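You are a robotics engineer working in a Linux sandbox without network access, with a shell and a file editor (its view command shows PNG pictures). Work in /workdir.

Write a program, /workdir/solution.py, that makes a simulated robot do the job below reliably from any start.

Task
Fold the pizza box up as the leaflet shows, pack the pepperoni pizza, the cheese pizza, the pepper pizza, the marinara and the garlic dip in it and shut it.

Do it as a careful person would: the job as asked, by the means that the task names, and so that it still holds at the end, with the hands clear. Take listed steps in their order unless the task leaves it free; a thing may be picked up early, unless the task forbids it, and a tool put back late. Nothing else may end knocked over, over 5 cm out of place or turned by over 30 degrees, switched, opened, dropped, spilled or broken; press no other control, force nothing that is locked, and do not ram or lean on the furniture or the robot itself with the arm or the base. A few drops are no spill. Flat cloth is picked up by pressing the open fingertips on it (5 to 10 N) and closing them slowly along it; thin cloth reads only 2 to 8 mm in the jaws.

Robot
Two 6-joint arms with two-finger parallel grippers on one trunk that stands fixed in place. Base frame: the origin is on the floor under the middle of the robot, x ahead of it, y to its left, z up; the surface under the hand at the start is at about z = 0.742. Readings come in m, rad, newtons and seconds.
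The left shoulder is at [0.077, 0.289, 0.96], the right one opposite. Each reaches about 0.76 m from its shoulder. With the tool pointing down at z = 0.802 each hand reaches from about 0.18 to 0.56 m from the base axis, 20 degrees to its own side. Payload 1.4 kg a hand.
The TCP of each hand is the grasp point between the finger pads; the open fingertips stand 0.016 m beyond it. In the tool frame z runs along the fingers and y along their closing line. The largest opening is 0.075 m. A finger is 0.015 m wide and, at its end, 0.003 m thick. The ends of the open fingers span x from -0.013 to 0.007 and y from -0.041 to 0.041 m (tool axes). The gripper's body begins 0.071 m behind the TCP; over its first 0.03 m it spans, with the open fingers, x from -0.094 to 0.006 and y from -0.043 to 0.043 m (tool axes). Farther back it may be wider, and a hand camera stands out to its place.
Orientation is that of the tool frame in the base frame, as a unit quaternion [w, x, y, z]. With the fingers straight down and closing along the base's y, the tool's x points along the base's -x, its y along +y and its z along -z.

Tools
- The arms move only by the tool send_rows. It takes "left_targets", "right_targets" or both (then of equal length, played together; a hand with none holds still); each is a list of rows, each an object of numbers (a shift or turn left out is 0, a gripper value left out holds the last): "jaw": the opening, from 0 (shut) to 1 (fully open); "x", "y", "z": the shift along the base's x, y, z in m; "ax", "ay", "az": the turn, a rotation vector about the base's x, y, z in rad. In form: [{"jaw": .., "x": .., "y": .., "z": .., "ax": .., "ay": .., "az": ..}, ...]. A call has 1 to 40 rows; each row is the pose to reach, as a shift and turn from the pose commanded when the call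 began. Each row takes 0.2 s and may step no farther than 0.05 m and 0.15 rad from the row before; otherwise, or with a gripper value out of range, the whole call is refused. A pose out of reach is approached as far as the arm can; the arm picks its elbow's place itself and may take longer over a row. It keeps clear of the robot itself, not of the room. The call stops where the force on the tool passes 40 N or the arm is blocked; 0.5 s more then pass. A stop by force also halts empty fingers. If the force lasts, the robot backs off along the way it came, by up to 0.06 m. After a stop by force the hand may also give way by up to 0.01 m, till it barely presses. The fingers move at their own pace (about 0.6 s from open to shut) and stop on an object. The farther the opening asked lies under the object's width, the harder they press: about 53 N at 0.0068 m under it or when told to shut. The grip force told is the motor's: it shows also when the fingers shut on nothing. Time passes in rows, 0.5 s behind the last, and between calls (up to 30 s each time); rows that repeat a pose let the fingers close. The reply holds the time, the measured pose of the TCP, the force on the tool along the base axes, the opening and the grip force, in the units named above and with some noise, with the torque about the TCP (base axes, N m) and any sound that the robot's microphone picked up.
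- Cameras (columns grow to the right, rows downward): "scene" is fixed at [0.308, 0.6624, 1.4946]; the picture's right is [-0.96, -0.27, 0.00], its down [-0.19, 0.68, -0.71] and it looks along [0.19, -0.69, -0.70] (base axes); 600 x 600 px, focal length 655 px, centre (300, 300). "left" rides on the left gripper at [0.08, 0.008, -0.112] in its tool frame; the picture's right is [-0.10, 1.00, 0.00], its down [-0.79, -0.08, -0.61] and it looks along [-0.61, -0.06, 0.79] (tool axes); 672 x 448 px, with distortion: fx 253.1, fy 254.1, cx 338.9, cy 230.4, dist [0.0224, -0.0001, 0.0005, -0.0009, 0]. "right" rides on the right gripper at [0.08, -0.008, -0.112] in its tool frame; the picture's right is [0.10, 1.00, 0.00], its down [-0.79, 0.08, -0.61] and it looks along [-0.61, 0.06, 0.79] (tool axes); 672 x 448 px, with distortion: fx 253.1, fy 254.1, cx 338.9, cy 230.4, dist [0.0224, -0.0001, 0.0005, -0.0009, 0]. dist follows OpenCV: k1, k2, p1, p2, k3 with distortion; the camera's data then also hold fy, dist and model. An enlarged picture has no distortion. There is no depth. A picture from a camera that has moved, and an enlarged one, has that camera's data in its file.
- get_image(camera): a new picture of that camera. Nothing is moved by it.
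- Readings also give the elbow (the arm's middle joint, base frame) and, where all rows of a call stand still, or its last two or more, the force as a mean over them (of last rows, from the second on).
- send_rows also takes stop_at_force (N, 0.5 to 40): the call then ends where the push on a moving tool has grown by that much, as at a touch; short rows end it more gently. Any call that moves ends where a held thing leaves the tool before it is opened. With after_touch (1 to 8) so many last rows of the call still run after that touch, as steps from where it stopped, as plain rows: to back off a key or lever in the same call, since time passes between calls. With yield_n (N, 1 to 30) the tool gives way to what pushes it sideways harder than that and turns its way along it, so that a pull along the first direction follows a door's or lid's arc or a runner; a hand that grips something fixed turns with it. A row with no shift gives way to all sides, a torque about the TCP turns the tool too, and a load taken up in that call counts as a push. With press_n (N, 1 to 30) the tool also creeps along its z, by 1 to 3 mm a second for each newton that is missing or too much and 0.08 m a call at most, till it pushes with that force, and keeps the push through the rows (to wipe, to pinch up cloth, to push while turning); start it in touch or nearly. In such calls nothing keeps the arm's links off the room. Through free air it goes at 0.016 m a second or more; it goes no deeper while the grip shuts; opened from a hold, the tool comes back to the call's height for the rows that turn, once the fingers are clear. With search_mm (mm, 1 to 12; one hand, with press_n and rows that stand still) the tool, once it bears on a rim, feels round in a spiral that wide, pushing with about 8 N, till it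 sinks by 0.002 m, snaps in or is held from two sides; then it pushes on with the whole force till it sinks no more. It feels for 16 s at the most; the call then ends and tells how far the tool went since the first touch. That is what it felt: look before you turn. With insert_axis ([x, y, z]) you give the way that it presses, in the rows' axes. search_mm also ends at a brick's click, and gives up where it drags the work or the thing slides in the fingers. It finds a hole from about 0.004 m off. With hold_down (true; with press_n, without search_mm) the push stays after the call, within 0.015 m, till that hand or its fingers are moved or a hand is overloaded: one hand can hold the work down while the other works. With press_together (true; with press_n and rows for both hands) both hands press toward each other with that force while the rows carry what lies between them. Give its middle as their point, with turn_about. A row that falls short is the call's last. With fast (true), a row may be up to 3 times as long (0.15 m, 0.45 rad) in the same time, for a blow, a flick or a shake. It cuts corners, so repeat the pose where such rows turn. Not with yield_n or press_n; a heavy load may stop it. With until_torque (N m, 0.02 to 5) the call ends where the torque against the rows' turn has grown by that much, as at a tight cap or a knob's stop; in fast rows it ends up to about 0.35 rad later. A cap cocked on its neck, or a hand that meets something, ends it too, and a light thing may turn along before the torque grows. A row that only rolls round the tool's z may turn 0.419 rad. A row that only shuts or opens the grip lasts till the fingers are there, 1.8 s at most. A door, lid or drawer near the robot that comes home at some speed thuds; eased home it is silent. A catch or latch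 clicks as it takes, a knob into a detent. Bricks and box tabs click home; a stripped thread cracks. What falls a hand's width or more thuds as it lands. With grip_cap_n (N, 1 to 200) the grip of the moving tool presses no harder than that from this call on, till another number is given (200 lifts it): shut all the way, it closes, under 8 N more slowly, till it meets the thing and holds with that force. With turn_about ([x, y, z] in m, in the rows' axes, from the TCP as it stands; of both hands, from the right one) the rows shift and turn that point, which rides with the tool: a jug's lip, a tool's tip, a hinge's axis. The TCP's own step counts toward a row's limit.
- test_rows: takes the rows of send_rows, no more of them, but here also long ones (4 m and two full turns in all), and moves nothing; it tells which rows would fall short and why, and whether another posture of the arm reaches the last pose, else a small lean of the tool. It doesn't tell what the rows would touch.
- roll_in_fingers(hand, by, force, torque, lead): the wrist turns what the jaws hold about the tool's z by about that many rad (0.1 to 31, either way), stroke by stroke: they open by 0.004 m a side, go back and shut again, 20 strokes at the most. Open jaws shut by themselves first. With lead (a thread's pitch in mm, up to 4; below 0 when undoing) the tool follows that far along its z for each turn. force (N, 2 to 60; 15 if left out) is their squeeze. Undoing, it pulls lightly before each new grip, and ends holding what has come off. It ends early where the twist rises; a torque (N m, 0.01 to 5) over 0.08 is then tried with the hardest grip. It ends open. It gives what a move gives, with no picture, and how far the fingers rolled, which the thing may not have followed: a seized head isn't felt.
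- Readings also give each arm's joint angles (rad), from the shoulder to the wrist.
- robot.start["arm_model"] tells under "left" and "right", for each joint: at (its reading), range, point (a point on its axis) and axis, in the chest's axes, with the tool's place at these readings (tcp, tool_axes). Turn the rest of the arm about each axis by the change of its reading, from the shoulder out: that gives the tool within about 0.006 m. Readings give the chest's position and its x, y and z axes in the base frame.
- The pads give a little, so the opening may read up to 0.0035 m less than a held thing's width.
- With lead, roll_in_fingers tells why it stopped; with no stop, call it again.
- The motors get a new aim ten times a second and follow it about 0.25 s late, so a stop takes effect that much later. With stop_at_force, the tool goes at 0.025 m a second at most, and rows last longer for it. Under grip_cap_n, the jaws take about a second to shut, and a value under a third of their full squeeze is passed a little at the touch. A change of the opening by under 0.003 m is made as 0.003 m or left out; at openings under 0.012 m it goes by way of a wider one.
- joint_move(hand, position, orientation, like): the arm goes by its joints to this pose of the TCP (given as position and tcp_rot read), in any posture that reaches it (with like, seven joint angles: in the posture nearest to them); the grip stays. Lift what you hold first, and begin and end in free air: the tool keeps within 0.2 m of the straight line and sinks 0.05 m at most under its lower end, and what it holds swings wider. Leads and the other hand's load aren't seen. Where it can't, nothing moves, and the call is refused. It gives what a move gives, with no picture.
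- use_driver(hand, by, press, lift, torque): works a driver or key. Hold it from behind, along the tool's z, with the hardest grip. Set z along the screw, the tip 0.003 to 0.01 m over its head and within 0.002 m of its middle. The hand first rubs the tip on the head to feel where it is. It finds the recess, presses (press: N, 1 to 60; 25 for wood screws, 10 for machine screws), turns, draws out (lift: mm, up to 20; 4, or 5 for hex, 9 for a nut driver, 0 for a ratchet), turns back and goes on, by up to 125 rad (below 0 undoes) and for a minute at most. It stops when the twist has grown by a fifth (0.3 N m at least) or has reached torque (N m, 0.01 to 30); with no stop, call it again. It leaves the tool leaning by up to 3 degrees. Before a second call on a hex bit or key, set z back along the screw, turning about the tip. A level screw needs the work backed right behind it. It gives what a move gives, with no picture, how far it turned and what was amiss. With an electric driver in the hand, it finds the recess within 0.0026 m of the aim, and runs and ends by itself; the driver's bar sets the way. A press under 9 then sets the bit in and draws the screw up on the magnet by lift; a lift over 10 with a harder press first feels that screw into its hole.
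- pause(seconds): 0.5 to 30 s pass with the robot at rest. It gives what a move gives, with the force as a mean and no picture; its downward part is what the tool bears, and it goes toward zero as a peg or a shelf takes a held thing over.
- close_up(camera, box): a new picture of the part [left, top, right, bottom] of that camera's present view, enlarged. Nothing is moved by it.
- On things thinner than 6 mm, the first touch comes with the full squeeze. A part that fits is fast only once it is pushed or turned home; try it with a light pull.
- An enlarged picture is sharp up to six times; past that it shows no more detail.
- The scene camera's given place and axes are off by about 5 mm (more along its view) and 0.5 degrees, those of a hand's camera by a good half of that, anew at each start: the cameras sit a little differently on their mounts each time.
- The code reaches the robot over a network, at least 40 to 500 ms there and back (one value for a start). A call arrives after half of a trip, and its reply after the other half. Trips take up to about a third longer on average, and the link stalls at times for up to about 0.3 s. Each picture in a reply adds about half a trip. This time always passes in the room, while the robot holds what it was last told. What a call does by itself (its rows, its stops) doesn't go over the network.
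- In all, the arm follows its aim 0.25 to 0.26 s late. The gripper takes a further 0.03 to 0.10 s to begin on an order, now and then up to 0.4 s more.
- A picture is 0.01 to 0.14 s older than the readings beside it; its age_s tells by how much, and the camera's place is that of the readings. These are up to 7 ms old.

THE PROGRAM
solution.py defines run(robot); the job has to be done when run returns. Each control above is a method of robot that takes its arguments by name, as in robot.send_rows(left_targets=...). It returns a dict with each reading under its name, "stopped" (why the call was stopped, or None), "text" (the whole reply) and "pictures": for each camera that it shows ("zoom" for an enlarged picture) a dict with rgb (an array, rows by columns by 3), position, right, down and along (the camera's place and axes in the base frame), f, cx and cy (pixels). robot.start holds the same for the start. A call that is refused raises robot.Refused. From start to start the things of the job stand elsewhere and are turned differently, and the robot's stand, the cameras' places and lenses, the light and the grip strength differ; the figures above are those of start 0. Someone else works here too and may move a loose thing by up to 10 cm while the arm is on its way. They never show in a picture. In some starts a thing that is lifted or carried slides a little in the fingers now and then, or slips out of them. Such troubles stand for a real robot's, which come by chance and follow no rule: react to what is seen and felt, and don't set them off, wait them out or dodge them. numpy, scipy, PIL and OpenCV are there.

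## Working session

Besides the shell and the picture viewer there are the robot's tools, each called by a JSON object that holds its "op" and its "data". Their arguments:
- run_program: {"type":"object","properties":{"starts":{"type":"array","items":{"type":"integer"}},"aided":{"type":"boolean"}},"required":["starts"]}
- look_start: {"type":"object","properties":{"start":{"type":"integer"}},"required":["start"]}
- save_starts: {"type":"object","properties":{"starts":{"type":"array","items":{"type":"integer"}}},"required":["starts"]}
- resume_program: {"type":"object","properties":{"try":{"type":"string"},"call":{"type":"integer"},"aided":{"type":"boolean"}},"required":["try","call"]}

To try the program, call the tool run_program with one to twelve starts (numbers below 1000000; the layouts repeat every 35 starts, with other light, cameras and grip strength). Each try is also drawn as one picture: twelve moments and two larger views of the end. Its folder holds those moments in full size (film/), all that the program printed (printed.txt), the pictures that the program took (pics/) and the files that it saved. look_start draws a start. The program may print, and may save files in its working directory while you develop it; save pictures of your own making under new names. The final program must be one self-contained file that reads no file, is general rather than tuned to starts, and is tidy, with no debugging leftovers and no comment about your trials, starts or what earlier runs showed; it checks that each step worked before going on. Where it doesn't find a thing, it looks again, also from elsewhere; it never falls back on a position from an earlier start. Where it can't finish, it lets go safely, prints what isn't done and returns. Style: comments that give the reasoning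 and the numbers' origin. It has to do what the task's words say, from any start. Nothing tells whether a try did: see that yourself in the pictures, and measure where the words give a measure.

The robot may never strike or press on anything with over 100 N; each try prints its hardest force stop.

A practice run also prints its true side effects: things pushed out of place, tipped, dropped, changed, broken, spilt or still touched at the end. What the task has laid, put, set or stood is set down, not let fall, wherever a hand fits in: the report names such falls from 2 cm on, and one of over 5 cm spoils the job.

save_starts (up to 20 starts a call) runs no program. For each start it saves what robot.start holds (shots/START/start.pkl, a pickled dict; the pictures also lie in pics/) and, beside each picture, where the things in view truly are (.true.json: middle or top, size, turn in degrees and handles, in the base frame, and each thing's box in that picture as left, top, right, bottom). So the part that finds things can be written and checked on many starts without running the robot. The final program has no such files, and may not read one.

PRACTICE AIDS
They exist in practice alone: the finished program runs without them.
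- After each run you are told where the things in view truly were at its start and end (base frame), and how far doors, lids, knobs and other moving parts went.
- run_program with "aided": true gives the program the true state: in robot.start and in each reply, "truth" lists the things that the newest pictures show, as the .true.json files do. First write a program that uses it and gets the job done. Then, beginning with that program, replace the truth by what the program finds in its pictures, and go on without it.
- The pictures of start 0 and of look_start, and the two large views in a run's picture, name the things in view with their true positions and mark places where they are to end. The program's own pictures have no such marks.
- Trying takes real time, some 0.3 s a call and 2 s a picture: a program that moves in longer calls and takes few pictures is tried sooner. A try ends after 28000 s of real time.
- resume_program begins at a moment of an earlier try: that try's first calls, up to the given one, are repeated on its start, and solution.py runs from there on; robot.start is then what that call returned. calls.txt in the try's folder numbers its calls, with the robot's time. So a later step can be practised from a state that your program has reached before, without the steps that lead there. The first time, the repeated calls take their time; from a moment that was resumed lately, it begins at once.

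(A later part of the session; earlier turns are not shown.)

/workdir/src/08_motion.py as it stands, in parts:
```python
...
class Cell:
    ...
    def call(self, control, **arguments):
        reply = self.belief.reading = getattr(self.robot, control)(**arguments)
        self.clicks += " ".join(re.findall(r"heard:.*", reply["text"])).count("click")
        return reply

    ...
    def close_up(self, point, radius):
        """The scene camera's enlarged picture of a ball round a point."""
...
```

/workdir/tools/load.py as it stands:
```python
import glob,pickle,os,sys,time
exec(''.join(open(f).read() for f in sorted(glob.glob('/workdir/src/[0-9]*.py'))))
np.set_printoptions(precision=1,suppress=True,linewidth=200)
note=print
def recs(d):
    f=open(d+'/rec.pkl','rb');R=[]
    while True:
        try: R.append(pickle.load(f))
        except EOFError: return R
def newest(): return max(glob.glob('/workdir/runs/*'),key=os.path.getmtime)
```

```bash
cd /workdir && cat src/08_motion.py
```

```text
# ---------------------------------------------------------------------------------------------
# Moving. The joints are springs with friction, so the command has to lead the wanted path by
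# the friction's dead band, and a push is made by leading it farther still.
# ---------------------------------------------------------------------------------------------

OPEN = 75.0
DOWN = np.diag([-1.0, 1.0, -1.0])    # fingers down, closing along y, camera toward the robot
DEAD_BAND = np.radians([0.27, 0.6, 0.52, 0.42, 0.42, 0.42])    # lag of each joint in free moves
STIFFNESS = np.array([80.0, 80, 80, 10, 10, 10])               # N m per rad
OTHER = {"left": "right", "right": "left"}

# One pose on a path: the tool's true pose, the opening, the fingertips' push (N) and twist (N m),
# whether the jaws squeeze what holds them that far apart, and the crease angles that differ by then.
NO_PUSH = np.zeros(6)
Step = namedtuple("Step", "tool gap push squeeze folds", defaults=[NO_PUSH, False, {}])


def fingers_at(frame, point, rotation=np.eye(3), gap=0.0, push=(0, 0, 0), **more):
    """The step that has the middle of the fingertips at a point of a frame, turned from straight down."""
    return Step(frame @ pose(point, rotation @ DOWN) @ pose(-TIP), gap, np.r_[frame[:3, :3] @ push, 0, 0, 0], **more)


def leaning(bearing, lean):
    """The turn that swings the fingertips from straight down toward a bearing."""
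    return rz(bearing) @ ry(-lean) @ rz(-bearing)


def drawn_back(step, distance):
    return step._replace(tool=step.tool @ pose((0, 0, -distance)), push=NO_PUSH)


def raised(step, height):
    return step._replace(tool=pose((0, 0, height)) @ step.tool, push=NO_PUSH)


def bearing_on(step, point, force):
    """The step with a push and twist that amount to this force at a point of what is held."""
    return step._replace(push=np.r_[force, np.cross(point - apply(step.tool, TIP), force) / 1000])


def blend(first, last, share):
    return last._replace(tool=between(first.tool, last.tool, share), gap=first.gap + share * (last.gap - first.gap),
                         push=first.push + share * (last.push - first.push))


def rows_between(first, last, speed):
    """How many rows of 0.2 s it takes; a radian counts as 200 mm and a newton as 2 mm."""
    way = max(np.linalg.norm(last.tool[:3, 3] - first.tool[:3, 3]), abs(last.gap - first.gap) / 2,
              200 * np.linalg.norm(rotvec(last.tool[:3, :3] @ first.tool[:3, :3].T)),
              2 * np.linalg.norm(last.push - first.push))
    return max(1, int(np.ceil(way / min(0.2 * speed, 24))))


class Trouble(Exception):
    """A step of the job didn't work."""


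class Arm:
    """Turns paths of the true tool into the rows of one hand."""

    def __init__(self, hand, belief):
        self.hand, self.belief, self.chain = hand, belief, belief.chains[hand]
        self.step = Step(belief.tool(hand), belief.gap(hand))
        self.take_over()

    def take_over(self):
        """Go on from where the arm is."""
        self.command = read_pose(self.belief.reading, self.hand)
        self.joints = self.belief.joints(self.hand)
        self.heading = np.zeros(6)    # from -1 to 1: the way that each joint last went
        self.step = self.step._replace(tool=self.belief.tool(self.hand), push=NO_PUSH)

    def aimed(self):
        """The present step, with the tool where the newest calibration puts it."""
        return self.step._replace(tool=self.belief.tool_at(self.hand, self.joints), folds={})

    def advance(self, step):
        """The pose to command for the next step."""
        joints = self.belief.joints_for(self.hand, step.tool)
        self.heading = np.clip(self.heading + (joints - self.joints) / np.radians(0.15), -1, 1)
        self.joints, self.step = joints, step
        tool, points, axes = self.chain.forward(joints)
        torque = np.cross(axes, apply(tool, TIP) - points) @ step.push[:3] / 1000 + axes @ step.push[3:]
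        return self.chain.forward(self.chain.within(joints + self.heading * DEAD_BAND + torque / STIFFNESS))[0]

    def lag(self):
        """From the fingertips to where they should be."""
        return apply(self.step.tool, TIP) - apply(self.belief.tool(self.hand), TIP)

    def push_for(self, shift):
        """The push that bends the arm by this much at the fingertips."""
        tool, points, axes = self.chain.forward(self.joints)
        levers = np.cross(axes, apply(tool, TIP) - points)
        return np.linalg.solve(levers.T / STIFFNESS @ levers / 1000 + 0.5 * np.eye(3), shift)

    def rows(self, steps):
        origin, rows = self.command, []
        for step in steps:
            target = self.advance(step)
            size = max(np.linalg.norm(target[:3, 3] - self.command[:3, 3]) / 49,    # a row's limits
                       np.linalg.norm(rotvec(target[:3, :3] @ self.command[:3, :3].T)) / 0.148)
            self.command = between(self.command, target, 1 / max(size, 1))
            values = np.r_[(self.command[:3, 3] - origin[:3, 3]) / 1000, rotvec(self.command[:3, :3] @ origin[:3, :3].T),
                           0 if step.squeeze else np.clip(step.gap / OPEN, 0, 1)]
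            rows.append(dict(zip(("x", "y", "z", "ax", "ay", "az", "jaw"), values.tolist())))
        return rows


class Planner:
    """Rates the paths of one hand by the room that they leave."""

    # The robot refuses to bring a hand nearer to its trunk than this.
    TRUNK = staticmethod(distance_to([(np.eye(4), block((-200, -450, 0), (168, 450, 868)))]
                                     + [(pose((60, y, 0)), block((-85, -85, 0), (85, 85, 1020))) for y in (300, -300)]))

    def __init__(self, cell, hand, touching=(), other_joints=(None,)):
        self.belief, self.hand, self.chain = cell.belief, hand, cell.belief.chains[hand]
        self.other = distance_to([part for joints in other_joints for part in self.belief.arm_solids(OTHER[hand], joints)])
        self.clutter = distance_to(cell.clutter)
        self.apart = np.array([name not in touching for name in PANELS])
        self.boxes = {}

    def card(self, folds):
        """The distance to the panels that are not to be touched, and the points of their edges."""
        key = tuple((name, np.asarray(value).tobytes()) for name, value in folds.items())
        if key not in self.boxes:
            frames = np.array(list(self.belief.panels(folds).values()))
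            edges = np.einsum("nij,nj->ni", frames[EDGE_PANEL, :3, :3], EDGE_POINT) + frames[EDGE_PANEL, :3, 3]
            solids = [pair for pair, apart in zip(zip(frames, PANEL_SOLIDS), self.apart) if apart]
            self.boxes[key] = distance_to(solids), edges[self.apart[EDGE_PANEL]]
        return self.boxes[key]

    def cost(self, step, wanted=5.0):
        """0 where there is room on all sides; it grows with the square of what is lacking."""
        joints = self.belief.joints_for(self.hand, step.tool)
        local = hand_points(step.gap)
        points = apply(step.tool, local)
        _, _, elbow, wrist, motor, _ = self.chain.forward(joints)[1]
        links = np.r_[np.linspace(elbow, wrist, 6), [motor]]
        robot = min(self.TRUNK(points), self.TRUNK(links) - 45, self.other(points) - 15, self.other(links) - 60)
        to_panels, edges = self.card(step.folds)
        card = min(to_panels(points), to_panels(links) - 45, distance_to(hand_solids(step.tool, step.gap))(edges))
        table = points[local[:, 2] < -10, 2].min() - self.belief["box"][2]
        shortfalls = (wanted - card, wanted - table, (15 - robot) / 5, 3 * (2 - robot), (wanted - self.clutter(points)) / 4)
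        return np.sum(np.maximum(shortfalls, 0) ** 2)

    def best(self, options, wanted=5.0):
        """Of (dislike, steps, result), the least sum of dislike and worst step, and its result."""
        ranked = []
        for dislike, steps, result in options:
            room = min(self.chain.room(self.belief.joints_for(self.hand, step.tool)) for step in steps)
            if room > 1.5:
                ranked.append((dislike + max(8 - room, 0) ** 2 / 4, steps, result))
        least, chosen = np.inf, None
        for dislike, steps, result in sorted(ranked, key=lambda entry: entry[0]):
            worst = 0
            for step in steps:
                if dislike + worst < least:
                    worst = max(worst, self.cost(step, wanted))
            if dislike + worst < least:
                least, chosen = dislike + worst, result
        return least, chosen


class Cell:
    """The robot with what it knows of the table."""

    TABLE_GUESS = 742.0    # from the task; the true height is found by the cameras
    TOO_TIGHT = 100.0      # the cost of a path that cuts 5 mm into the card

    def __init__(self, robot):
        self.robot = robot
        self.belief = Belief(robot.start, {hand: Chain(robot.start, hand) for hand in HANDS})
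        self.belief.state[self.belief.part["box"][2]] = self.TABLE_GUESS
        self.arms = {hand: Arm(hand, self.belief) for hand in HANDS}
        self.scene = View("scene", robot.start["pictures"]["scene"])
        self.clicks = 0
        self.lane = None    # the blank's first pose: the strip of table along it is known to be clear

    @property
    def clutter(self):
        """Beside the lane lie other things, none taller than the box's walls."""
        return [(self.lane, block((-300, y, -50), (500, y + 500, height))) for y, height in ((165, 30), (-655, 50))]

    def call(self, control, **arguments):
        reply = self.belief.reading = getattr(self.robot, control)(**arguments)
        self.clicks += " ".join(re.findall(r"heard:.*", reply["text"])).count("click")
        return reply

    def move(self, hand, steps, speed=120, rest=0, **options):
        """Take a hand through a list of steps at about this speed (mm/s), then rest so many rows."""
        arm, fine = self.arms[hand], []
        for first, last in zip([arm.aimed(), *steps], steps):
            count = rows_between(first, last, speed)
            fine += [blend(first, last, (row + 1) / count) for row in range(count)]
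        fine += fine[-1:] * rest
        if min(arm.chain.room(self.belief.joints_for(hand, step.tool)) for step in fine) < -3:
            raise Trouble(f"a path is out of the {hand} arm's reach")
        while fine:
            rows = arm.rows(fine[:40])
            reply = self.call("send_rows", **{hand + "_targets": rows}, **options)
            done = len(rows)
            if reply["stopped"]:
                arm.take_over()
                row = re.search(r"row (\d+)", reply["stopped"])
                # Card that turns between the jaws lets them close, which the robot takes for a loss.
                if not (row and "left the tool" in reply["stopped"]):
                    raise Trouble(reply["stopped"])
                done = max(1, int(row[1]))
            fine = fine[done:]

    def work(self, hand, steps, stride=6, most=12, **options):
        """Go through steps against an unknown resistance, adding the push that the lag calls for."""
        arm, extra = self.arms[hand], np.zeros(6)
        for first, last in zip([arm.aimed(), *steps], steps):
            count = int(np.ceil(np.linalg.norm(last.tool[:3, 3] - first.tool[:3, 3]) / stride + 0.1))
            for row in range(count):
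                step = blend(first, last, (row + 1) / count)
                for _ in range(3):
                    self.move(hand, [step._replace(push=step.push + extra)], speed=50, **options)
                    extra[:3] += 0.7 * arm.push_for(arm.lag())
                    extra *= most / max(np.linalg.norm(extra), most)
                    if np.linalg.norm(arm.lag()) < 4:
                        break
            show(self,hand,f'work {arm.step.push[:3]}')

    def go(self, hand, goal):
        """Take a hand through free air, along its joints, leaning the arm back as far as is needed."""
        arm, belief = self.arms[hand], self.belief
        first, last = arm.joints, belief.joints_for(hand, goal.tool)
        options = []
        for lift, spread in itertools.product((0, 6, 12, 20, 30, 42), (0, 20)):
            swerve = np.radians([-spread, -lift, 0, 0, 0, 0])
            corners = [first, first + swerve * (0, 1, 1, 1, 1, 1), (first + last) / 2 + swerve,
                       last + swerve * (0, 1, 1, 1, 1, 1), last]
            path = [joints for a, b in zip(corners, corners[1:])
                    for joints in np.linspace(a, b, 1 + int(np.ceil(np.linalg.norm((b - a) * (2, 2, 2, 1, 1, 1)) / 0.3)))[1:]]
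            steps = [goal._replace(tool=belief.tool_at(hand, joints), folds={}) for joints in path[:-1]] + [goal]
            options.append((0.1 * (lift + spread), steps, steps))
        _, steps = Planner(self, hand).best(options, wanted=15)
        if steps is None:
            raise Trouble(f"the {hand} arm finds no way")
        self.move(hand, steps, rest=1)

    def parking(self, hand):
        side = 1 if hand == "left" else -1
        return fingers_at(np.eye(4), (330, side * 380, self.TABLE_GUESS + 170), ry(-15), gap=40)

    def lift_off(self, hand):
        step = self.arms[hand].aimed()
        self.move(hand, [raised(step, 0), raised(step, 25)], speed=50)

    def park(self, hand):
        step, goal = self.arms[hand].aimed(), self.parking(hand)
        if step.push.any():    # it holds the box for the other hand, which came last and goes first
            self.park(OTHER[hand])
            self.lift_off(hand)
        if np.linalg.norm(step.tool[:3, 3] - goal.tool[:3, 3]) > 40:
            self.go(hand, goal)

    def pressing(self, spot, rotation):
        """The step that pins a spot of the flat card to the table with shut fingers."""
        box = self.belief.box
        step = fingers_at(box, (*spot, 0), rotation, push=(0, 0, -15))
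        height = box[2, 3] + CARD / 2 - apply(step.tool, hand_points(0))[:, 2].min()
        return step._replace(tool=raised(step, height).tool)

    def choose_hold(self, hand, work):
        """The cost and the best way to pin the box down, clear of the steps of the other hand's work."""
        belief = self.belief
        flat = [name for name, frame in panel_poses(belief.angles).items()
                if np.abs(apply(frame, [(x, y, 0) for x, y in PANELS[name][3]])[:, 2]).max() < 6]
        spots = [spot for spot in mirrored([(-150, 70), (-105, 75), (0, 30), (105, 70), (170, 105), (235, 105)])
                 if any(outside(name, np.array(spot)) < 0 for name in flat)]
        options = []
        for spot, bearing, lean, heading in itertools.product(spots, range(-150, 151, 30), (15, 30, 45, 58), (-90, 0, 90)):
            make = partial(self.pressing, spot, rz(bearing) @ ry(-lean) @ rz(heading))
            options.append((lean / 20, [make(), raised(make(), 25)], make))
        return Planner(self, hand, flat, [belief.joints_for(OTHER[hand], step.tool) for step in work[::3]]).best(options, 10)

    def choose(self, options, touching=(), hands=HANDS, held=False):
        """The cost, hand and path that are best, the other hand being parked or holding the box down.

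        The options are (dislike, function that makes a path's parts from the present belief).
        """
        options = [(dislike, [step for part in make() for step in part], make) for dislike, make in options]
        found = []
        for hand in hands:
            parked = self.belief.joints_for(OTHER[hand], self.parking(OTHER[hand]).tool)
            cost, make = Planner(self, hand, touching, [parked]).best(options)
            more, hold = self.choose_hold(OTHER[hand], sum(make(), [])) if held and make else (0, None)
            found.append((cost + more, hand, make, hold))
        return min(found, key=lambda entry: entry[0])

    def reach_for(self, options, touching=(), hands=HANDS, held=False):
        """Go to the start of the best path and look. Gives the hand, and the path as it should then be."""
        unmoved = False
        for _ in range(4):
            cost, hand, make, hold = self.choose(options, touching, hands, held)
            if cost > self.TOO_TIGHT:
                raise Trouble("no arm can get there")
            note('chose',hand,f'{cost:.1f}',make.func.__name__,brief(make.args[1:]),hold and hold.args[0])
            place, other = self.belief["box"][:2], OTHER[hand]
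            self.park(hand if hold else other)
            there = not hold or self.arrive(other, raised(hold(), 25), place, unmoved)
            if hold and there:
                self.move(other, [raised(hold(), 0), hold()], speed=50)
            if there and self.arrive(hand, make()[0][0], place, unmoved):
                return hand, make()
            self.belief.box_may_slide(8)
            self.inspect(hand)
            unmoved = np.linalg.norm(self.belief["box"][:2] - place) < 8
        raise Trouble("the box doesn't stay in its place")

    def arrive(self, hand, step, place, if_unseen):
        """Go to a step near the box, and tell whether the box is still in its place."""
        self.go(hand, step)
        self.belief.box_may_slide(2)
        if not self.belief.see_box(self.picture(hand), 0.6):
            return if_unseen
        return np.linalg.norm(self.belief["box"][:2] - place) < 8

    def check_pinch(self, hand):
        if not 1 < self.belief.gap(hand) < 9:
            raise Trouble(f"the {hand} hand has missed the card")

    def wait(self, seconds):
        while seconds > 0:
            self.call("pause", seconds=float(np.clip(seconds, 0.5, 30)))
            seconds -= 30

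    def picture(self, camera):
        return View(camera, self.call("get_image", camera=camera)["pictures"][camera])

    def close_up(self, point, radius):
        """The scene camera's enlarged picture of a ball round a point."""
        scene = self.scene
        local = apply(inverse(scene.stated), point)
        half = min(scene.focal[0] * radius / local[2], scene.size[0] / 2)
        middle = np.clip(scene.project(local), half, scene.size - half)
        box = [int(value) for value in (*(middle - half), *(middle + half))]
        return View("scene", self.call("close_up", camera="scene", box=box)["pictures"]["zoom"])

    def view_of(self, hand, point, distance, heading):
        """A hand camera's picture of a point, from as steeply above as the arm allows."""
        # The point is to show in the half of the picture that the gripper leaves free.
        camera, sight, options = (80, 0, -112), ry(-24)[:, 2], []
        for twist, bearing, lean in itertools.product(range(-90, 91, 30), range(-180, 180, 45), (5, 18, 32, 48)):
            rotation = leaning(bearing, lean) @ rz(twist) @ DOWN
            step = Step(pose(point - rotation @ (distance * sight + camera), rotation), OPEN)
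            options.append((6 * np.arccos(-rotation[2] @ sight) + abs(twist - heading) / 20, [step], step))
        _, step = Planner(self, hand).best(options, wanted=20)
        if step is None:
            raise Trouble(f"the {hand} hand finds no place to look from")
        self.go(hand, step)
        return self.picture(hand)

    def inspect(self, hand):
        """Look at the box from one place after another, till all its creases are known."""
        belief = self.belief
        self.park(OTHER[hand])
        for _ in range(3):
            seen = False
            for x, heading in ((0, 0), (60, 60), (0, -60), (150, -30)):
                seen |= belief.see_box(self.view_of(hand, apply(belief.box, (x, 0, 20)), 290, heading))
                if not (seen and belief.vague()):
                    break
            if seen:
                return
            self.park(hand)
            find_box(belief, self.picture("scene"))
        raise Trouble("the box isn't to be found")

    def tip(self, hand, finger=0):
        """Where a fingertip is in the box's frame."""
        tip = TIP + (0, finger * self.belief.gap(hand) / 2, 0)
        return apply(inverse(self.belief.box) @ self.belief.tool(hand), tip)
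```

```bash
cd /workdir && cat src/09_fold.py src/10_front.py src/dev.py tools/off.py
```

```text
# ---------------------------------------------------------------------------------------------
# Folding. A crease takes about 0.15 N m. Pushed with a fingertip, that bends the soft arm by
# centimetres; turned in a pinch, by a degree. So flaps are pinched wherever the wrist allows.
# ---------------------------------------------------------------------------------------------

def survey(cell):
    """Find the blank, and by it the errors of both arms and all cameras."""
    belief = cell.belief
    find_box(belief, cell.scene)
    for hand in HANDS:
        belief.see_fingertips(View(hand, cell.robot.start["pictures"][hand]))
    for hand, s in zip(HANDS, (1, -1)):
        cell.lane = belief.box
        cell.inspect(hand)
        for point, heading in (((-40, s * 80, 0), s * 30), ((90, s * 70, 0), -s * 30), ((60, -s * 70, 0), -s * 60)):
            view = cell.view_of(hand, apply(belief.box, point), 200, heading)
            belief.see_fingertips(view)
            belief.see_box(view)
    cell.lane = belief.box


def prise_path(belief, name, width, tilt, along, lean, flip):
    """One fingertip pins the blank, the other pad catches a flap's edge, and the hand tips over."""
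    frame = belief.box @ crease_frame(name, along)
    gap, spare, force = OPEN - 1, 6, 24
    pin = gap - spare - width

    def step(angle, span, push, **more):
        middle = np.array([0, -pin, CARD / 2 + 5.5 * sin(abs(lean))]) + rx(angle) @ (0, span / 2, 0)
        return fingers_at(frame, middle, rx(angle) @ ry(lean) @ rz(flip), span, (0, 0, -push), **more)

    def span(angle):    # from the pinning tip to the flap's edge
        return pin * cos(angle) + np.sqrt(width ** 2 - (pin * sin(angle)) ** 2) - 4

    # The outer tip has to reach the table, a card's thickness lower, and to bear on it a little.
    down = [raised(step(-5.5, gap, 0), 25), step(-5.5, gap, 0), step(-5.5, gap, force)]
    catch = [step(-5, span(0), force, squeeze=True)]
    lift = [step(angle, span(angle), force, squeeze=True) for angle in np.linspace(0, tilt, 4)]
    leave = [step(tilt, gap, force / 2), step(tilt, gap, 0), raised(step(tilt, gap, 0), 25)]
    return down, catch, lift, leave


def prise(cell, name, width, tilt, places):
    """Bend a flap that lies flat far enough for a finger to get at its edge."""
    belief = cell.belief
    options = [(abs(along) / 30 + abs(lean) / 4 + less / 3, partial(prise_path, belief, name, width, tilt - less, along, lean, flip))
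               for along, lean, flip, less in itertools.product(places, (0, -12, 12), (0, 180), (0, 8, 15))]
    hand, (down, catch, lift, leave) = cell.reach_for(options, touching=(name, PANELS[name][0]))
    cell.move(hand, down, speed=50)
    cell.move(hand, catch, speed=20, rest=4, grip_cap_n=13)
    show(cell,hand,'caught')
    cell.move(hand, lift, speed=100)
    show(cell,hand,'lifted')
    cell.move(hand, leave, speed=80)
    belief.box_may_slide(5)
    belief.assume(name, 20, 10)
    cell.inspect(hand)


Grip = namedtuple("Grip", "along radius slant flip depth skew")


def pinch_step(belief, name, grip, folds, skew=0.0, spare=0.0):
    """The hand on a panel, with the creases at these angles.

    The fingers cross the panel's edge at (along, radius) of its crease's frame and reach that
    depth over it, slanted in its plane from square to the crease. With a skew the panel stands
    across the jaws: its edge on the outer pad, and the inner fingertip on its face.
    """
    frame = (belief.panels(folds)[name] @ crease_frame(name, grip.along)
             @ pose((0, grip.radius, -CARD / 2), rx(skew - 90) @ ry(grip.slant)))
    gap = grip.depth * cos(grip.slant) * np.tan(np.radians(skew)) + CARD / cos(skew)
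    return fingers_at(frame, (0, -gap / 2, -grip.depth), rz(grip.flip), min(gap + spare, OPEN),
                      squeeze=not spare, folds=folds)


def spaced(first, last, spacing=15):
    return np.linspace(first, last, 2 + int(abs(last - first) / spacing))


def fold_path(belief, name, grip, farthest, others, weight_at=None):
    first, final = belief[name], 0.6 * farthest

    def step(angle, skew=0.0):
        step = pinch_step(belief, name, grip, {**others, name: angle}, skew)
        return step if weight_at is None else bearing_on(step, apply(belief.box, weight_at), (0, 0, -4))

    around = pinch_step(belief, name, grip, {}, grip.skew, 18)
    shut = pinch_step(belief, name, grip, {}, grip.skew)
    upright = [step(first + grip.skew - skew, skew) for skew in spaced(grip.skew, 0)[1:]]
    over = [step(angle) for angle in spaced(first + grip.skew, farthest)[1:]]
    back = [step(angle) for angle in spaced(farthest, final)[1:]]
    free = pinch_step(belief, name, grip, {**others, name: final}, spare=30)
    return ([drawn_back(around, grip.depth + 20), around], [shut] + upright, over,
            back + [raised(back[-1], 0), free, drawn_back(free, grip.depth + 20)])


def fold(cell, name, options, enough, grip_force=25, held=False):
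    """Pinch a flap and bend it beyond its place. If it went far enough, hold it while the crease sets."""
    belief = cell.belief
    hand, (near, upright, over, leave) = cell.reach_for(options, touching=[name], held=held)
    cell.move(hand, near, speed=60)
    cell.move(hand, upright[:1], rest=2, grip_cap_n=25)
    cell.move(hand, upright[1:], speed=50, rest=2)
    cell.check_pinch(hand)
    cell.move(hand, over, speed=90, grip_cap_n=grip_force)
    show(cell,hand,'over')
    if over[-1].folds[name] >= enough:
        cell.wait(30)
    cell.move(hand, leave, speed=90)
    belief.box_may_slide(6)
    for crease, angle in leave[-1].folds.items():
        belief.assume(crease, angle, 10 if carries(name, crease) else 3)
    cell.inspect(hand)


def fold_flap(cell, name, farthest, places, others):
    belief = cell.belief
    prise(cell, name, width_of(name), 40, places)
    depth = np.clip(width_of(name) * sin(belief[name]) - 2, 10, 20)
    options = [(abs(along) / 30 + abs(slant) / 8 + abs(lean) / 8,
                partial(fold_path, belief, name, Grip(along, width_of(name), slant, flip, depth, max(0, 90 - lean - belief[name])), farthest, others))
               for along, slant, flip, lean in itertools.product(places, (0, -15, 15, -28, 28), (0, 180), (0, 8))]
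    fold(cell, name, options, 0, grip_force=40)


def fold_ear(cell, name):
    belief = cell.belief
    wall = PANELS[name][0]
    up = np.sign(crease_frame(name)[1, 0] * crease_frame(name)[1, 3])    # the way along the crease to the top edge
    for _ in range(3):
        if belief[name] > 68:
            return
        options = [(abs(slant) / 8 + less / 3,
                    partial(fold_path, belief, name, Grip(up * 22, 40, up * 90 + slant, flip, 23, 0), 138 - less,
                            {wall: 88}, crease_frame(wall)[:3, 3]))
                   for slant, flip, less in itertools.product((0, -15, 15), (0, 180), (0, 10, 25, 45, 60))
                   if 0.64 * (138 - less) - 13 > belief[name] + 5 or less == 0]
        fold(cell, name, options, 125, grip_force=45, held=True)


def carry_path(belief, wall, grip, stages):
    """Hold the box by a wall and take it through these poses and crease angles."""
    around = pinch_step(belief, wall, grip, {}, spare=20)
    held = [pinch_step(belief, wall, grip, stage) for stage in [{}, *stages]]
    free = pinch_step(belief, wall, grip, stages[-1], spare=20)
    return [drawn_back(around, grip.depth + 20), around], held, [free, drawn_back(free, grip.depth + 20)]


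def place_in_lane(cell, x):
    """The box's pose on its first line, with its middle this far ahead of the robot."""
    place = cell.lane @ pose(((x - cell.lane[0, 3]) / cell.lane[0, 0], 0, 0))
    place[2, 3] = cell.belief["box"][2]
    return place


def slide_path(belief, wall, grip, goal):
    return carry_path(belief, wall, grip, [{"box": between(belief.box, goal, share)} for share in (0.5, 1)])


def slide_box(cell, x):
    belief, goal = cell.belief, place_in_lane(cell, x)
    options = [(abs(along - 40) / 30 + abs(slant) / 15, partial(slide_path, belief, wall, Grip(s * along, WALL, slant, flip, 25, 0), goal))
               for (wall, s), along, slant, flip in itertools.product(zip(HANDS, (1, -1)), (0, -35, 35), (0, -15, 15, -30, 30), (0, 180))]
    hand, (near, held, leave) = cell.reach_for(options, touching=HANDS)
    cell.move(hand, near, speed=60)
    cell.move(hand, held[:1], rest=2, grip_cap_n=50)
    cell.move(hand, held[1:] + leave, speed=80)
    belief.state[belief.part["box"][[0, 1, 5]]] = *goal[:2, 3], np.degrees(rotvec(goal[:3, :3])[2])
    belief.box_may_slide(6)
    cell.inspect(hand)


def tipped(box, crease, angle):
    """The box's pose when it is tipped over one of the base's creases."""
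    frame = crease_frame(crease)
    return box @ about(frame[:3, 3], -np.radians(angle) * frame[:3, 0])


def tip_path(belief, wall, grip, crease, farthest):
    first, final = belief[crease], 0.64 * farthest - 13
    stages = [{"box": tipped(belief.box, crease, angle), crease: max(angle, first)} for angle in spaced(0, farthest)[1:]]
    stages += [{"box": tipped(belief.box, crease, angle), crease: max(angle, final)} for angle in spaced(farthest, 0)[1:]]
    return carry_path(belief, wall, grip, stages)


def tip_box(cell, crease, farthest):
    """Tip the box by a side wall, so that the table bends the panels beyond a crease."""
    belief = cell.belief
    options = [(abs(along) / 30 + abs(slant) / 15 + less / 3,
                partial(tip_path, belief, wall, Grip(along, WALL, slant, flip, 28, 0), crease, farthest - less))
               for wall, along, slant, flip, less in itertools.product(HANDS, (0, -35, 35), (0, -15, 15, -30, 30), (0, 180), (0, 10, 20))]
    hand, (near, held, leave) = cell.reach_for(options, touching=HANDS)
    cell.move(hand, near, speed=60)
    cell.move(hand, held[:1], rest=2, grip_cap_n=50)
    n=len(held)//2+1
    cell.move(hand, held[1:n], speed=80);show(cell,hand,'tipped');snap(cell,r=250)
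    cell.move(hand, held[n:] + leave, speed=80)
    belief.box_may_slide(8)
    belief.assume(crease, leave[-1].folds[crease], 10)
    cell.inspect(hand)


def hook_inner_wall(cell):
    belief = cell.belief
    skew = 90 - belief["front"] - belief["top"] - belief["inner"]
    options = [(abs(along) / 15 + abs(slant) / 10 + less / 4,
                partial(fold_path, belief, "inner", Grip(along, width_of("inner"), slant, flip, 17 / cos(slant), skew), 95 - less, {"front": belief["front"]}))
               for along, slant, flip, less in itertools.product((0, -15, 15), (0, -15, 15, -28, 28), (0, 180), (0, 10, 20))]
    fold(cell, "inner", options, 180)


def roll_path(belief, y, slant, flip):
    radius = 36

    def step(angles, lean, spare, force, off=0, **more):
        """The finger on the lid's side pushes the inner wall on; the other one backs the front wall."""
        folds = dict(zip(("front", "top", "inner"), angles))
        panels = panel_poses({**belief.angles, **folds})
        point = apply(panels["inner"], (-132.5 - radius, y, -CARD / 2 - off))
        ridge = apply(panels["top"], [(-125.8, y, -CARD / 2), (-132.5, y, -CARD / 2)])
        across = ry(lean)[:, 0]
        gap = max(((point - ridge) @ across).max() + spare, 0)
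        return fingers_at(belief.box, point - across * gap / 2, ry(lean) @ rx(slant) @ rz(90 + flip), gap,
                          force * panels["inner"][:3, 2], folds=folds, **more)

    now = np.array([belief["front"], belief["top"], belief["inner"]])
    behind = step(now, -20, -20, 0, off=15)
    near = [raised(behind, 45), behind]
    rise = [step(angles, -20, -20, 2) for angles in np.linspace(now, (50, 5, now[2] + 18), 3)]
    over = [step((71, 9, 70), -22, 12, 3), step((82, 10, 78), -20, 12, 4), step((85, 10, 92), -12, 8, 5)]
    down = [step((86, 10, 106), -5, 5, 5), step((88, 10, 120), 0, 2, 5), step((89, 20, 126), 0, 0, 5)]
    shut = step((90, 57, 123), 0, 0, 0, squeeze=True)
    return near, rise + over + down, [bearing_on(raised(shut, 6), apply(shut.tool, TIP), (0, 0, -12))]


def ridge_path(belief, y, slant, lean):
    step = fingers_at(belief.box, (-70, y, WALL + 4), rx(slant) @ ry(lean))
    return [raised(step, 25), raised(step, 4)], [bearing_on(step, apply(step.tool, TIP), (0, 0, -force)) for force in (16, 24, 32)]


def press_ridge(cell, hand):
    """Press the rolled wall down till its tabs click, and tell whether they did."""
    belief, s = cell.belief, 1 if hand == "left" else -1
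    paths = [(abs(y - 55) / 15 + slant / 10 + lean / 5, partial(ridge_path, belief, s * y, -s * slant, -lean))
             for y, slant, lean in itertools.product((55, 70), (0, 10, 20, 30, 40), (0, 8))]
    cost, make = Planner(cell, hand, ("top", "inner", "front")).best((dislike, make()[0], make) for dislike, make in paths)
    if cost > cell.TOO_TIGHT:
        raise Trouble("no arm can press the front wall down")
    note('ridge',cost,make.args[1:])
    cell.lift_off(hand)
    cell.arrive(hand, make()[0][0], belief["box"][:2], True)
    near, presses = make()
    clicks = cell.clicks
    cell.move(hand, near, speed=40, rest=1)
    for press in presses:
        if cell.clicks == clicks:
            cell.move(hand, [press], speed=40, rest=10);show(cell,hand,'press')
    cell.move(hand, near[::-1], speed=60)
    return cell.clicks > clicks


def roll_front(cell):
    belief = cell.belief
    options = [(abs(y - 15) / 15 + abs(slant + 30) / 10, partial(roll_path, belief, y, slant, flip))
               for y, slant, flip in itertools.product((0, 15), (-12, -24, -36, -45), (0, 180))]
    hand, (near, roll, [shut]) = cell.reach_for(options, ("inner", "top", "front"), ["left"], held=True)
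    cell.move(hand, near, speed=60)
    cell.work(hand, roll, most=18, grip_cap_n=45)
    cell.move(hand, [shut], speed=40, rest=4);show(cell,hand,'shut')
    # A light grip lets the inner wall slide down between the pads.
    cell.move(hand, [raised(shut, 0)._replace(gap=16, squeeze=False)], speed=40, rest=2)
    cell.move(hand, [shut], speed=40, rest=4, grip_cap_n=15);show(cell,hand,'light')
    for name, angle in {**shut.folds, "left front ear": 90, "right front ear": 90, "left": 88, "right": 88}.items():
        belief.assume(name, angle, 2)
    locked = press_ridge(cell, OTHER[hand])
    free = raised(shut, 0)._replace(gap=25 if locked else 60, squeeze=False)
    cell.move(hand, [raised(shut, 0), free, drawn_back(free, 65)], speed=60)
    for name, angle in zip(("front", "top", "inner"), (90, 83, 97) if locked else (70, 35, 80)):
        belief.assume(name, angle, 1 if locked else 12)
    cell.inspect(hand)

# ======================= development only =======================
import pickle as _pk, os as _os, time as _time
np.set_printoptions(precision=1,suppress=True,linewidth=220)
_log=open('log.txt','w'); _S={'n':0,'calls':0,'truth':{},'cell':None}
def note(*a):
    _log.write(' '.join(f'{x:.2f}' if isinstance(x,(float,np.floating)) else str(x) for x in a)+'\n');_log.flush()
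_N={'left side':'left','right side':'right','front wall':'front','wall top':'top','inner wall':'inner','back wall':'back','left lid wing':'left flap','right lid wing':'right flap','front flap':'lip','lid flap':'lip'}
def _sh(n): return {'left':'L','right':'R'}.get(n,''.join(w[0] for w in n.split()) if ' ' in n else n)
class Spy:
    def __init__(s,r): s._r=r; s.start=r.start; s.Refused=r.Refused; s._t(r.start)
    def _t(s,r):
        _S['truth']={_N.get(n:=x['name'].replace('pizza box ',''),n):x for x in r.get('truth',[])}
    def __getattr__(s,n):
        def f(**k):
            r=getattr(s._r,n)(**k);_S['calls']+=1;s._t(r)
            for l in r['text'].split('\n'):
                if any(w in l for w in('sound','click','heard','thud','left the','slip','reach','stopped')): note('  TEXT',l)
            return r
        return f
def truth(full=False):
    T=_S['truth'];b=T.get('pizza box')
    now={_sh(k):(f"{v['now']:.0f}" if abs(v['now'])>2.5 else '0') for k,v in sorted(T.items()) if 'now' in v}
    if b: now['box']='(%.0f %.0f %.0f y%.0f t%.0f)'%(*np.array(b['centre'])*1000,b['yaw']+90,b['tilt'])
    old=_S.setdefault('told',{});out=' '.join(f'{k}={v}' for k,v in now.items() if old.get(k,'0')!=v or(full and v!='0'));old.update(now)
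    return 'T '+out if out else ''
def est(b): return f"E {b['box'][[0,1,2,5]]} "+' '.join(f'{_sh(k)}={b[k]:.0f}'+'?'*(k in b.vague()) for k in sorted(CREASES) if abs(b[k])>2.5)
def show(cell,h,t='',finger=0):
    b=cell.belief;a=cell.arms[h];want=apply(inverse(b.box)@a.step.tool,TIP+(0,finger*a.step.gap/2,0));r=b.reading
    note(f"#{_S['calls']} {t} {h[0]} tip",cell.tip(h,finger),'err',cell.tip(h,finger)-want,'F',np.array(r[h+'_ft_force']),f"gap {b.gap(h):.1f}/{r[h+'_finger_force']:.0f}",truth())
def tell_fit(self,view):
    _S['q'].append(f'{self.share:.2f}'+','.join(map(_sh,self.doubted[:3])))
    im=view.rgb[...,::-1].copy();l=self.outline(view,np.arange(len(EDGE_POINT)),self.robot_solids(view.camera))
    for p,s in zip(l.pixels,self.support(view,l)): cv2.circle(im,(int(p[0]*8),int(p[1]*8)),7,(255,0,0) if s>.5 else (0,0,255),-1,cv2.LINE_AA,3)
    cv2.imwrite(f"fit_{_S['calls']:03}_{view.camera}.jpg",im)
_see=Belief.see_box
def _see_box(self,view,*a):
    n=f"{_S['calls']:03}_{view.camera}";_S['q']=[]
    pre=(self.state.copy(),self.covariance.copy(),{k:v for k,v in self.reading.items() if k!='pictures'})
    _pk.dump((pre,{k:v for k,v in view.__dict__.items() if k!='tree'},_S['truth'],{k:v for k,v in _S['start'].items() if k!='pictures'}),open(f'look_{n}.pkl','wb'))
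    ok=_see(self,view,*a)
    e,t=errs(self) if ok else "LOST",truth()
    if e or t or len(_S['q'])>1 or self.share<.85: note(f"  look {n} q={'/'.join(_S['q'])}",e,t)
    return ok
Belief.see_box=_see_box
def snap(cell,p=(0,0,20),r=130,cam='scene'):
    v=cell.close_up(apply(cell.belief.box,p),r) if cam=='scene' else cell.picture(cam)
    cv2.imwrite(f"snap_{_S['calls']:03}.jpg",v.rgb[...,::-1]);note('  snap',_S['calls'],truth())
def mark(cell,name):
    cell.belief.reading=cell.robot.pause(seconds=.5)
    d={k:v for k,v in cell.__dict__.items() if k not in('robot','belief','arms','scene')}
    _pk.dump((_S['start'],cell.belief.state,cell.belief.covariance,{h:(a.command,a.joints,a.heading,tuple(a.step)) for h,a in cell.arms.items()},d,_S['calls']),open(f'mark_{name}.pkl','wb'))
    note('MARK',name,'call',_S['calls'],'t',cell.belief.reading['time'])
def begin(robot,saved=None):
    robot=Spy(robot);_S['start']=now=robot.start
    if saved is None: return Cell(robot)
    robot.start,x,P,arms,d,_S['calls']=_pk.load(open(saved,'rb'));_S['start']=robot.start
    cell=Cell(robot);cell.__dict__.update(d);b=cell.belief;b.state,b.covariance,b.reading=x,P,now
    for h,a in cell.arms.items(): a.command,a.joints,a.heading,s=arms[h];a.step=Step(*s);a.step=a.step._replace(push=np.r_[a.step.push,0,0,0][:6])
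    return cell
def zoomtip(cell,h,box=(270,140,410,233)):
    im=cell.robot.close_up(camera=h,box=list(box))['pictures']['zoom']['rgb'];cv2.imwrite(f"snap_{_S['calls']:03}.jpg",np.asarray(im)[...,::-1])
def brief(a):
    if isinstance(a,dict): return '{'+' '.join(f'{_sh(k)}:{brief(v)}' for k,v in a.items())+'}'
    if isinstance(a,(tuple,list)): return '('+' '.join(map(brief,a))+')'
    if isinstance(a,np.ndarray): return brief(list(a[:3,3] if a.ndim>1 else a))
    return f'{a:.0f}' if isinstance(a,(float,np.floating)) else str(a)[:30]
def guarded(f):
    def run(robot):
        try: f(robot)
        except Exception:
            import traceback;note(traceback.format_exc()[-700:])
    return run
def errs(b):
    T=_S['truth'];out=[f"{_sh(k)}={b[k]:.0f}{'?'*(k in b.vague())}"+(f"({T[k]['now']:.0f})" if k in T else '') for k in CREASES if k in b.vague() or k in T and abs(b[k]-T[k]['now'])>3.5]
    if 'pizza box' in T:
        t=T['pizza box'];d=b['box'][[0,1,2,5]]-[*np.array(t['centre'])*1000,t['yaw']+90]
        if np.abs(d-_S.get('d',0)).max()>2.5: out.append(f'dbox={d}');_S['d']=d
    elif not T: return est(b)
    return 'E '+' '.join(out) if out else ''
exec(open('/workdir/tools/load.py').read())
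import json,copy
def show(*a,**k): pass
_d=open('/workdir/src/dev.py').read();exec(_d[_d.index('def brief'):_d.index('def guarded')]);_sh=str
def snap(*a,**k): pass
class Fake:
    """Ideal kinematics, no physics."""
    class Refused(Exception): pass
    def __init__(s,n):
        s.start=pickle.load(open(f'/workdir/shots/{n}/start.pkl','rb'));s.r={k:v for k,v in s.start.items() if k!='pictures'};s.r['stopped']=None;s.r['text']='';s.t=0
    def send_rows(s,**k):
        s.r=dict(s.r)
        for h in HANDS:
            rows=k.get(h+'_targets')
            if rows:
                s.t+=.2*len(rows)+.5
                P=read_pose(s.r,h);w=rows[-1]
                s.r[h+'_position']=list(P[:3,3]/1000+[w['x'],w['y'],w['z']])
                x,y,z,q=Rotation.from_matrix(turn([w['ax'],w['ay'],w['az']])@P[:3,:3]).as_quat();s.r[h+'_tcp_rot']=[q,x,y,z]
                s.r[h+'_finger_gap']=max(w['jaw']*.075,.0025)
        return s.r
    def pause(s,seconds): s.t+=seconds;return s.r
def true_things(n):
    T={}
    for c in('scene','left','right'):
        for x in json.load(open(f'/workdir/shots/{n}/pics/000_{c}.true.json'))['things']: T[x['name']]=x
    return T
def fake(n,x=None,**angles):
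    cell=Cell(Fake(n));b=cell.belief;t=true_things(n)['pizza box']
    b.state[b.part['box']]=[*np.array(t['centre'])*1000,0,0,t['yaw']+90]
    cell.lane=b.box
    if x is not None: b.state[b.part['box'][:3]]=apply(b.box,((x-b['box'][0])/b.box[0,0],0,0))
    for k,v in angles.items(): b.state[b.part[k.replace('_',' ')]]=v
    cell.look=lambda *a:1.0
    return cell
from scipy.spatial import HalfspaceIntersection
from scipy.optimize import linprog
_V={}
def verts(pl):
    k=pl.tobytes()
    if k not in _V:
        r=linprog([0,0,0,-1],A_ub=np.c_[pl[:,:3],np.ones(len(pl))],b_ub=-pl[:,3],bounds=[(None,None)]*4)
        _V[k]=HalfspaceIntersection(pl,r.x[:3]).intersections
    return _V[k]
def draw(cell,steps={},folds={},zoom=0.55,centre=(380,-50,850),views=('top','side'),size=400):
    """steps: hand -> Step"""
    b=cell.belief;S=[]
    for h,col in(('left',(60,160,60)),('right',(200,90,60))):
        st=steps.get(h) or cell.arms[h].aimed();folds={**folds,**st.folds}
        S+=[(f,p,col) for f,p in hand_solids(st.tool,st.gap)+link_solids(*b.chains[h].forward(b.joints_for(h,st.tool))[1:])]
    S+=[(b.box@f,p,(200,200,200)) for f,p in zip(panel_poses({**b.angles,**folds}).values(),PANEL_SOLIDS)]
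    S+=[(np.eye(4),block((0,-400,745),(145,400,865)),(90,90,90))]
    out=[]
    for v in views:
        R={'top':np.array([[1,0,0],[0,-1,0],[0,0,1.]]),'side':np.array([[1,0,0],[0,0,-1],[0,-1,0.]])@b.box[:3,:3].T,'front':np.array([[0,-1,0],[0,0,-1],[-1,0,0.]])@b.box[:3,:3].T}[v]
        im=np.full((size,size,3),255,np.uint8)
        P=[((apply(f,verts(p))-centre)@R.T*zoom+size/2,c) for f,p,c in S]
        for q,c in sorted(P,key=lambda e:e[0][:,2].mean()):
            h=cv2.convexHull(np.int32(q[:,:2]*4));o=im.copy();cv2.fillConvexPoly(o,h,c,cv2.LINE_AA,2);im=cv2.addWeighted(o,.5,im,.5,0);cv2.polylines(im,[h],True,(0,0,0),1,cv2.LINE_AA,2)
        out.append(im)
    return np.vstack(out)
def mark(*a): pass
def resumed(f='/workdir/m.pkl'):
    start,x,P,arms,d,_=pickle.load(open(f,'rb'))
    r=Fake(0);r.start=start;r.r={k:v for k,v in start.items() if k!='pictures'};r.r['stopped']=None
    cell=Cell(r);cell.__dict__.update(d);b=cell.belief;b.state,b.covariance=x,P
    for h,a in cell.arms.items():
        a.command,a.joints,a.heading,s=arms[h];a.step=Step(*s);a.step=a.step._replace(push=np.r_[a.step.push,0,0,0][:6])
        r.r[h+'_position']=list(a.command[:3,3]/1000);x_,y,z,q=Rotation.from_matrix(a.command[:3,:3]).as_quat();r.r[h+'_tcp_rot']=[q,x_,y,z]
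    b.reading=r.r;cell.look=lambda *a:1.0
    return cell
def why(P,steps):
    out=[]
    for s in steps:
        j=P.belief.joints_for(P.hand,s.tool);pts=apply(s.tool,hand_points(s.gap));_,_,e,w,m,_=P.chain.forward(j)[1];L=np.r_[np.linspace(e,w,6),[m]]
        tp,ed=P.card(s.folds);lim=np.degrees(np.minimum(j-P.chain.limits[:,0],P.chain.limits[:,1]-j));lim[2]=(np.degrees(j[2])-14)/3
        out.append((lim.min(),lim.argmin()+1,min(P.TRUNK(pts),P.TRUNK(L)-45),min(P.other(pts)-15,P.other(L)-60),min(tp(pts),distance_to(hand_solids(s.tool,s.gap))(ed)),P.clutter(pts)))
    o=np.array(out);k=o.argmin(0)
    return f'room {o[k[0],0]:.0f}(J{o[k[0],1]:.0f}@{k[0]}) '+' '.join(f'{n} {o[k[i],i]:.0f}@{k[i]}' for i,n in((2,'trunk'),(3,'other'),(4,'card'),(5,'clutter')))+f' /{len(steps)}'
_choose=Cell.choose
def _choose2(self,options,touching=(),hands=HANDS,held=False):
    options=list(options)
    r=c,h,m,hold=_choose(self,options,touching,hands,held)
    if m:
        if VERB: print('  >',why(Planner(self,h,touching,[self.belief.joints_for(OTHER[h],self.parking(OTHER[h]).tool)]),[s for p in m() for s in p]),f'cost {c:.0f}')
        self.chosen=h,m
    elif VERB:
        for h in hands:
            P=Planner(self,h,touching,[self.belief.joints_for(OTHER[h],self.parking(OTHER[h]).tool)])
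            R=sorted(((-min(P.chain.room(self.belief.joints_for(h,s.tool)) for p in m() for s in p),i) for i,(d,m) in enumerate(options)))
            for _,i in R[:3]: m=options[i][1];print('  no:',h,brief(m.args[1:]),why(P,[s for p in m() for s in p]))
    return r
Cell.choose=_choose2;VERB=True
def film(cell,hand,steps,k=5,**kw):
    cv2.imwrite('/workdir/v/m.png',np.hstack([draw(cell,{hand:steps[i]},**kw) for i in np.linspace(0,len(steps)-1,k).round().astype(int)]))
Arm.lag=lambda s:np.zeros(3)

Belief.see_box=lambda s,v,*a:(s.covariance.__imul__(0.01),True)[1]
Belief.see_fingertips=lambda s,v:True
Cell.picture=lambda s,c:None
Cell.check_pinch=lambda s,h:None
```

{"op": "resume_program", "data": {"try": "034_start10", "call": 189, "aided": true}}

```text
start 10: the program ran to its end; ended at 700 s after 2 calls; force stops 0; side effects: none; picture: runs/036_start10/film.png
truly, at the start (base frame, m): pizza box middle [0.381, -0.158, 0.737], turned -94.0 degrees; pepperoni pizza middle [0.582, 0.08, 0.753], turned -96.0 degrees; pizza box inside top [0.383, -0.158, 0.738], turned -94.0 degrees; cheese pizza middle [0.509, 0.088, 0.753], turned -94.0 degrees; pepper pizza middle [0.435, 0.096, 0.753], turned -97.0 degrees; marinara middle [0.368, 0.144, 0.754], turned -96.0 degrees; garlic dip middle [0.359, 0.065, 0.754], turned -96.0 degrees; orange t-shirt middle [0.399, 0.347, 0.762], its own corners (two of the hem, then the upper outer ends) [[0.416, 0.289, 0.741], [0.373, 0.32, 0.737], [0.434, 0.352, 0.736], [0.254, 0.362, 0.742]], the middle of its top edge [0.366, 0.391, 0.737], 20% lying open; pizza box left front ear middle [0.286, -0.036, 0.737], turned to -0.0 degrees (shut 90.0, open 0.0); pizza box wall top middle [0.252, -0.15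, 0.737], turned to -0.0 degrees (shut 90.0, open 0.0); pizza box front wall middle [0.28, -0.152, 0.737], turned to -0.0 degrees (shut 90.0, open 0.0); pizza box inner wall middle [0.225, -0.148, 0.737], turned to 0.0 degrees (shut 90.0, open 0.0); wooden serving board middle [0.468, 0.093, 0.739], turned -96.0 degrees; pizza box left side middle [0.388, -0.042, 0.737], turned to 0.0 degrees (shut 90.0, open 0.0); pizza box right front ear middle [0.271, -0.268, 0.737], turned to -0.0 degrees (shut 90.0, open 0.0); yo-yo middle [0.592, 0.209, 0.751], turned -96.0 degrees
truly, at the end (base frame, m): pizza box middle [0.415, -0.163, 0.737], turned -94.0 degrees; pepperoni pizza middle [0.582, 0.08, 0.753], turned -96.0 degrees; cheese pizza middle [0.509, 0.088, 0.753], turned -94.0 degrees; pepper pizza middle [0.435, 0.096, 0.753], turned -97.0 degrees; marinara middle [0.368, 0.144, 0.754], turned -96.0 degrees; garlic dip middle [0.359, 0.065, 0.754], turned -96.0 degrees; pizza box right lid wing middle [0.608, -0.283, 0.737], turned to 0.2 degrees (shut 90.0, open 0.0); pizza box right back ear middle [0.49, -0.235, 0.763], turned to 75.9 degrees (shut 90.0, open 0.0); pizza box lid middle [0.612, -0.177, 0.737], turned to -0.0 degrees (shut 90.0, open 0.0); pizza box back wall middle [0.516, -0.17, 0.737], turned to -0.0 degrees (shut 90.0, open 0.0); pizza box lid flap middle [0.703, -0.183, 0.737], turned to 0.2 degrees (shut 90.0, open 0.0); pizza box right side middle [0.409, -0.256, 0.761], turned to 86.6 degrees (shut 90.0, open 0.0); prize tray middle [0.504, -0.43, 0.75], turned -96.0 degrees; orange t-shirt middle [0.399, 0.347, 0.762], its own corners (two of the hem, then the upper outer ends) [[0.416, 0.289, 0.741], [0.373, 0.32, 0.737], [0.434,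 0.352, 0.736], [0.254, 0.362, 0.742]], the middle of its top edge [0.366, 0.391, 0.737], 20% lying open; pizza box left back ear middle [0.497, -0.102, 0.763], turned to 81.8 degrees (shut 90.0, open 0.0); pizza box left lid wing middle [0.622, -0.072, 0.737], turned to 0.0 degrees (shut 90.0, open 0.0)
truly, parts that move: pizza box left front ear turns from 90 (shut) to 0 (open) degrees: -0 at the start, -26.2 to 127 on the way, 75.4 at the end; pizza box wall top turns from 90 (shut) to 0 (open) degrees: -0 at the start, -0.3 to 10.6 on the way, 1.4 at the end; pizza box front wall turns from 90 (shut) to 0 (open) degrees: -0 at the start, -0.5 to 52.1 on the way, 17.2 at the end; pizza box inner wall turns from 90 (shut) to 0 (open) degrees: 0 at the start, 0 to 78.8 on the way, 38.3 at the end; pizza box left side turns from 90 (shut) to 0 (open) degrees: 0 at the start, 0 to 91.6 on the way, 85.4 at the end; pizza box right front ear turns from 90 (shut) to 0 (open) degrees: -0 at the start, -21.3 to 136.8 on the way, 80.8 at the end; pizza box right side turns from 90 (shut) to 0 (open) degrees: 90.3 at the start, 85.6 to 90.8 on the way, 86.6 at the end; pizza box right back ear turns from 90 (shut) to 0 (open) degrees: -20.9 at the start, -21.2 to 128.3 on the way, 75.9 at the end
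```

```bash
cd /workdir && ./last
```

```text
runs/036_start10
chose left 6.2 roll_path (0 -45 180) (170, -105)
(self.tool(hand), self.gap(hand), False) if hand == camera else self.arm_solids(hand)
                                                                                         ~~~~~~~~~~~~~~~^^^^^^
  File "solution.py", line 560, in arm_solids
    joints = self.joints(hand) if joints is None else joints
             ~~~~~~~~~~~^^^^^^
  File "solution.py", line 493, in joints
    return self.chains[hand].solve(read_pose(self.reading, hand))    # finer than their own readings
                                   ~~~~~~~~~^^^^^^^^^^^^^^^^^^^^
  File "solution.py", line 77, in read_pose
    w, x, y, z = reading[hand + "_tcp_rot"]
                 ~~~~~~~^^^^^^^^^^^^^^^^^^^
KeyError: 'left_tcp_rot'

0
```

```bash
cd /workdir && python3 - <<'E'
import re
p='src/08_motion.py';s=open(p).read()
s=s.replace('self.call("get_image", camera=camera)','self.robot.get_image(camera=camera)').replace('self.call("close_up", camera="scene", box=box)','self.robot.close_up(camera="scene", box=box)')
open(p,'w').write(s)
E
./mk
```

```text
(no output)
```

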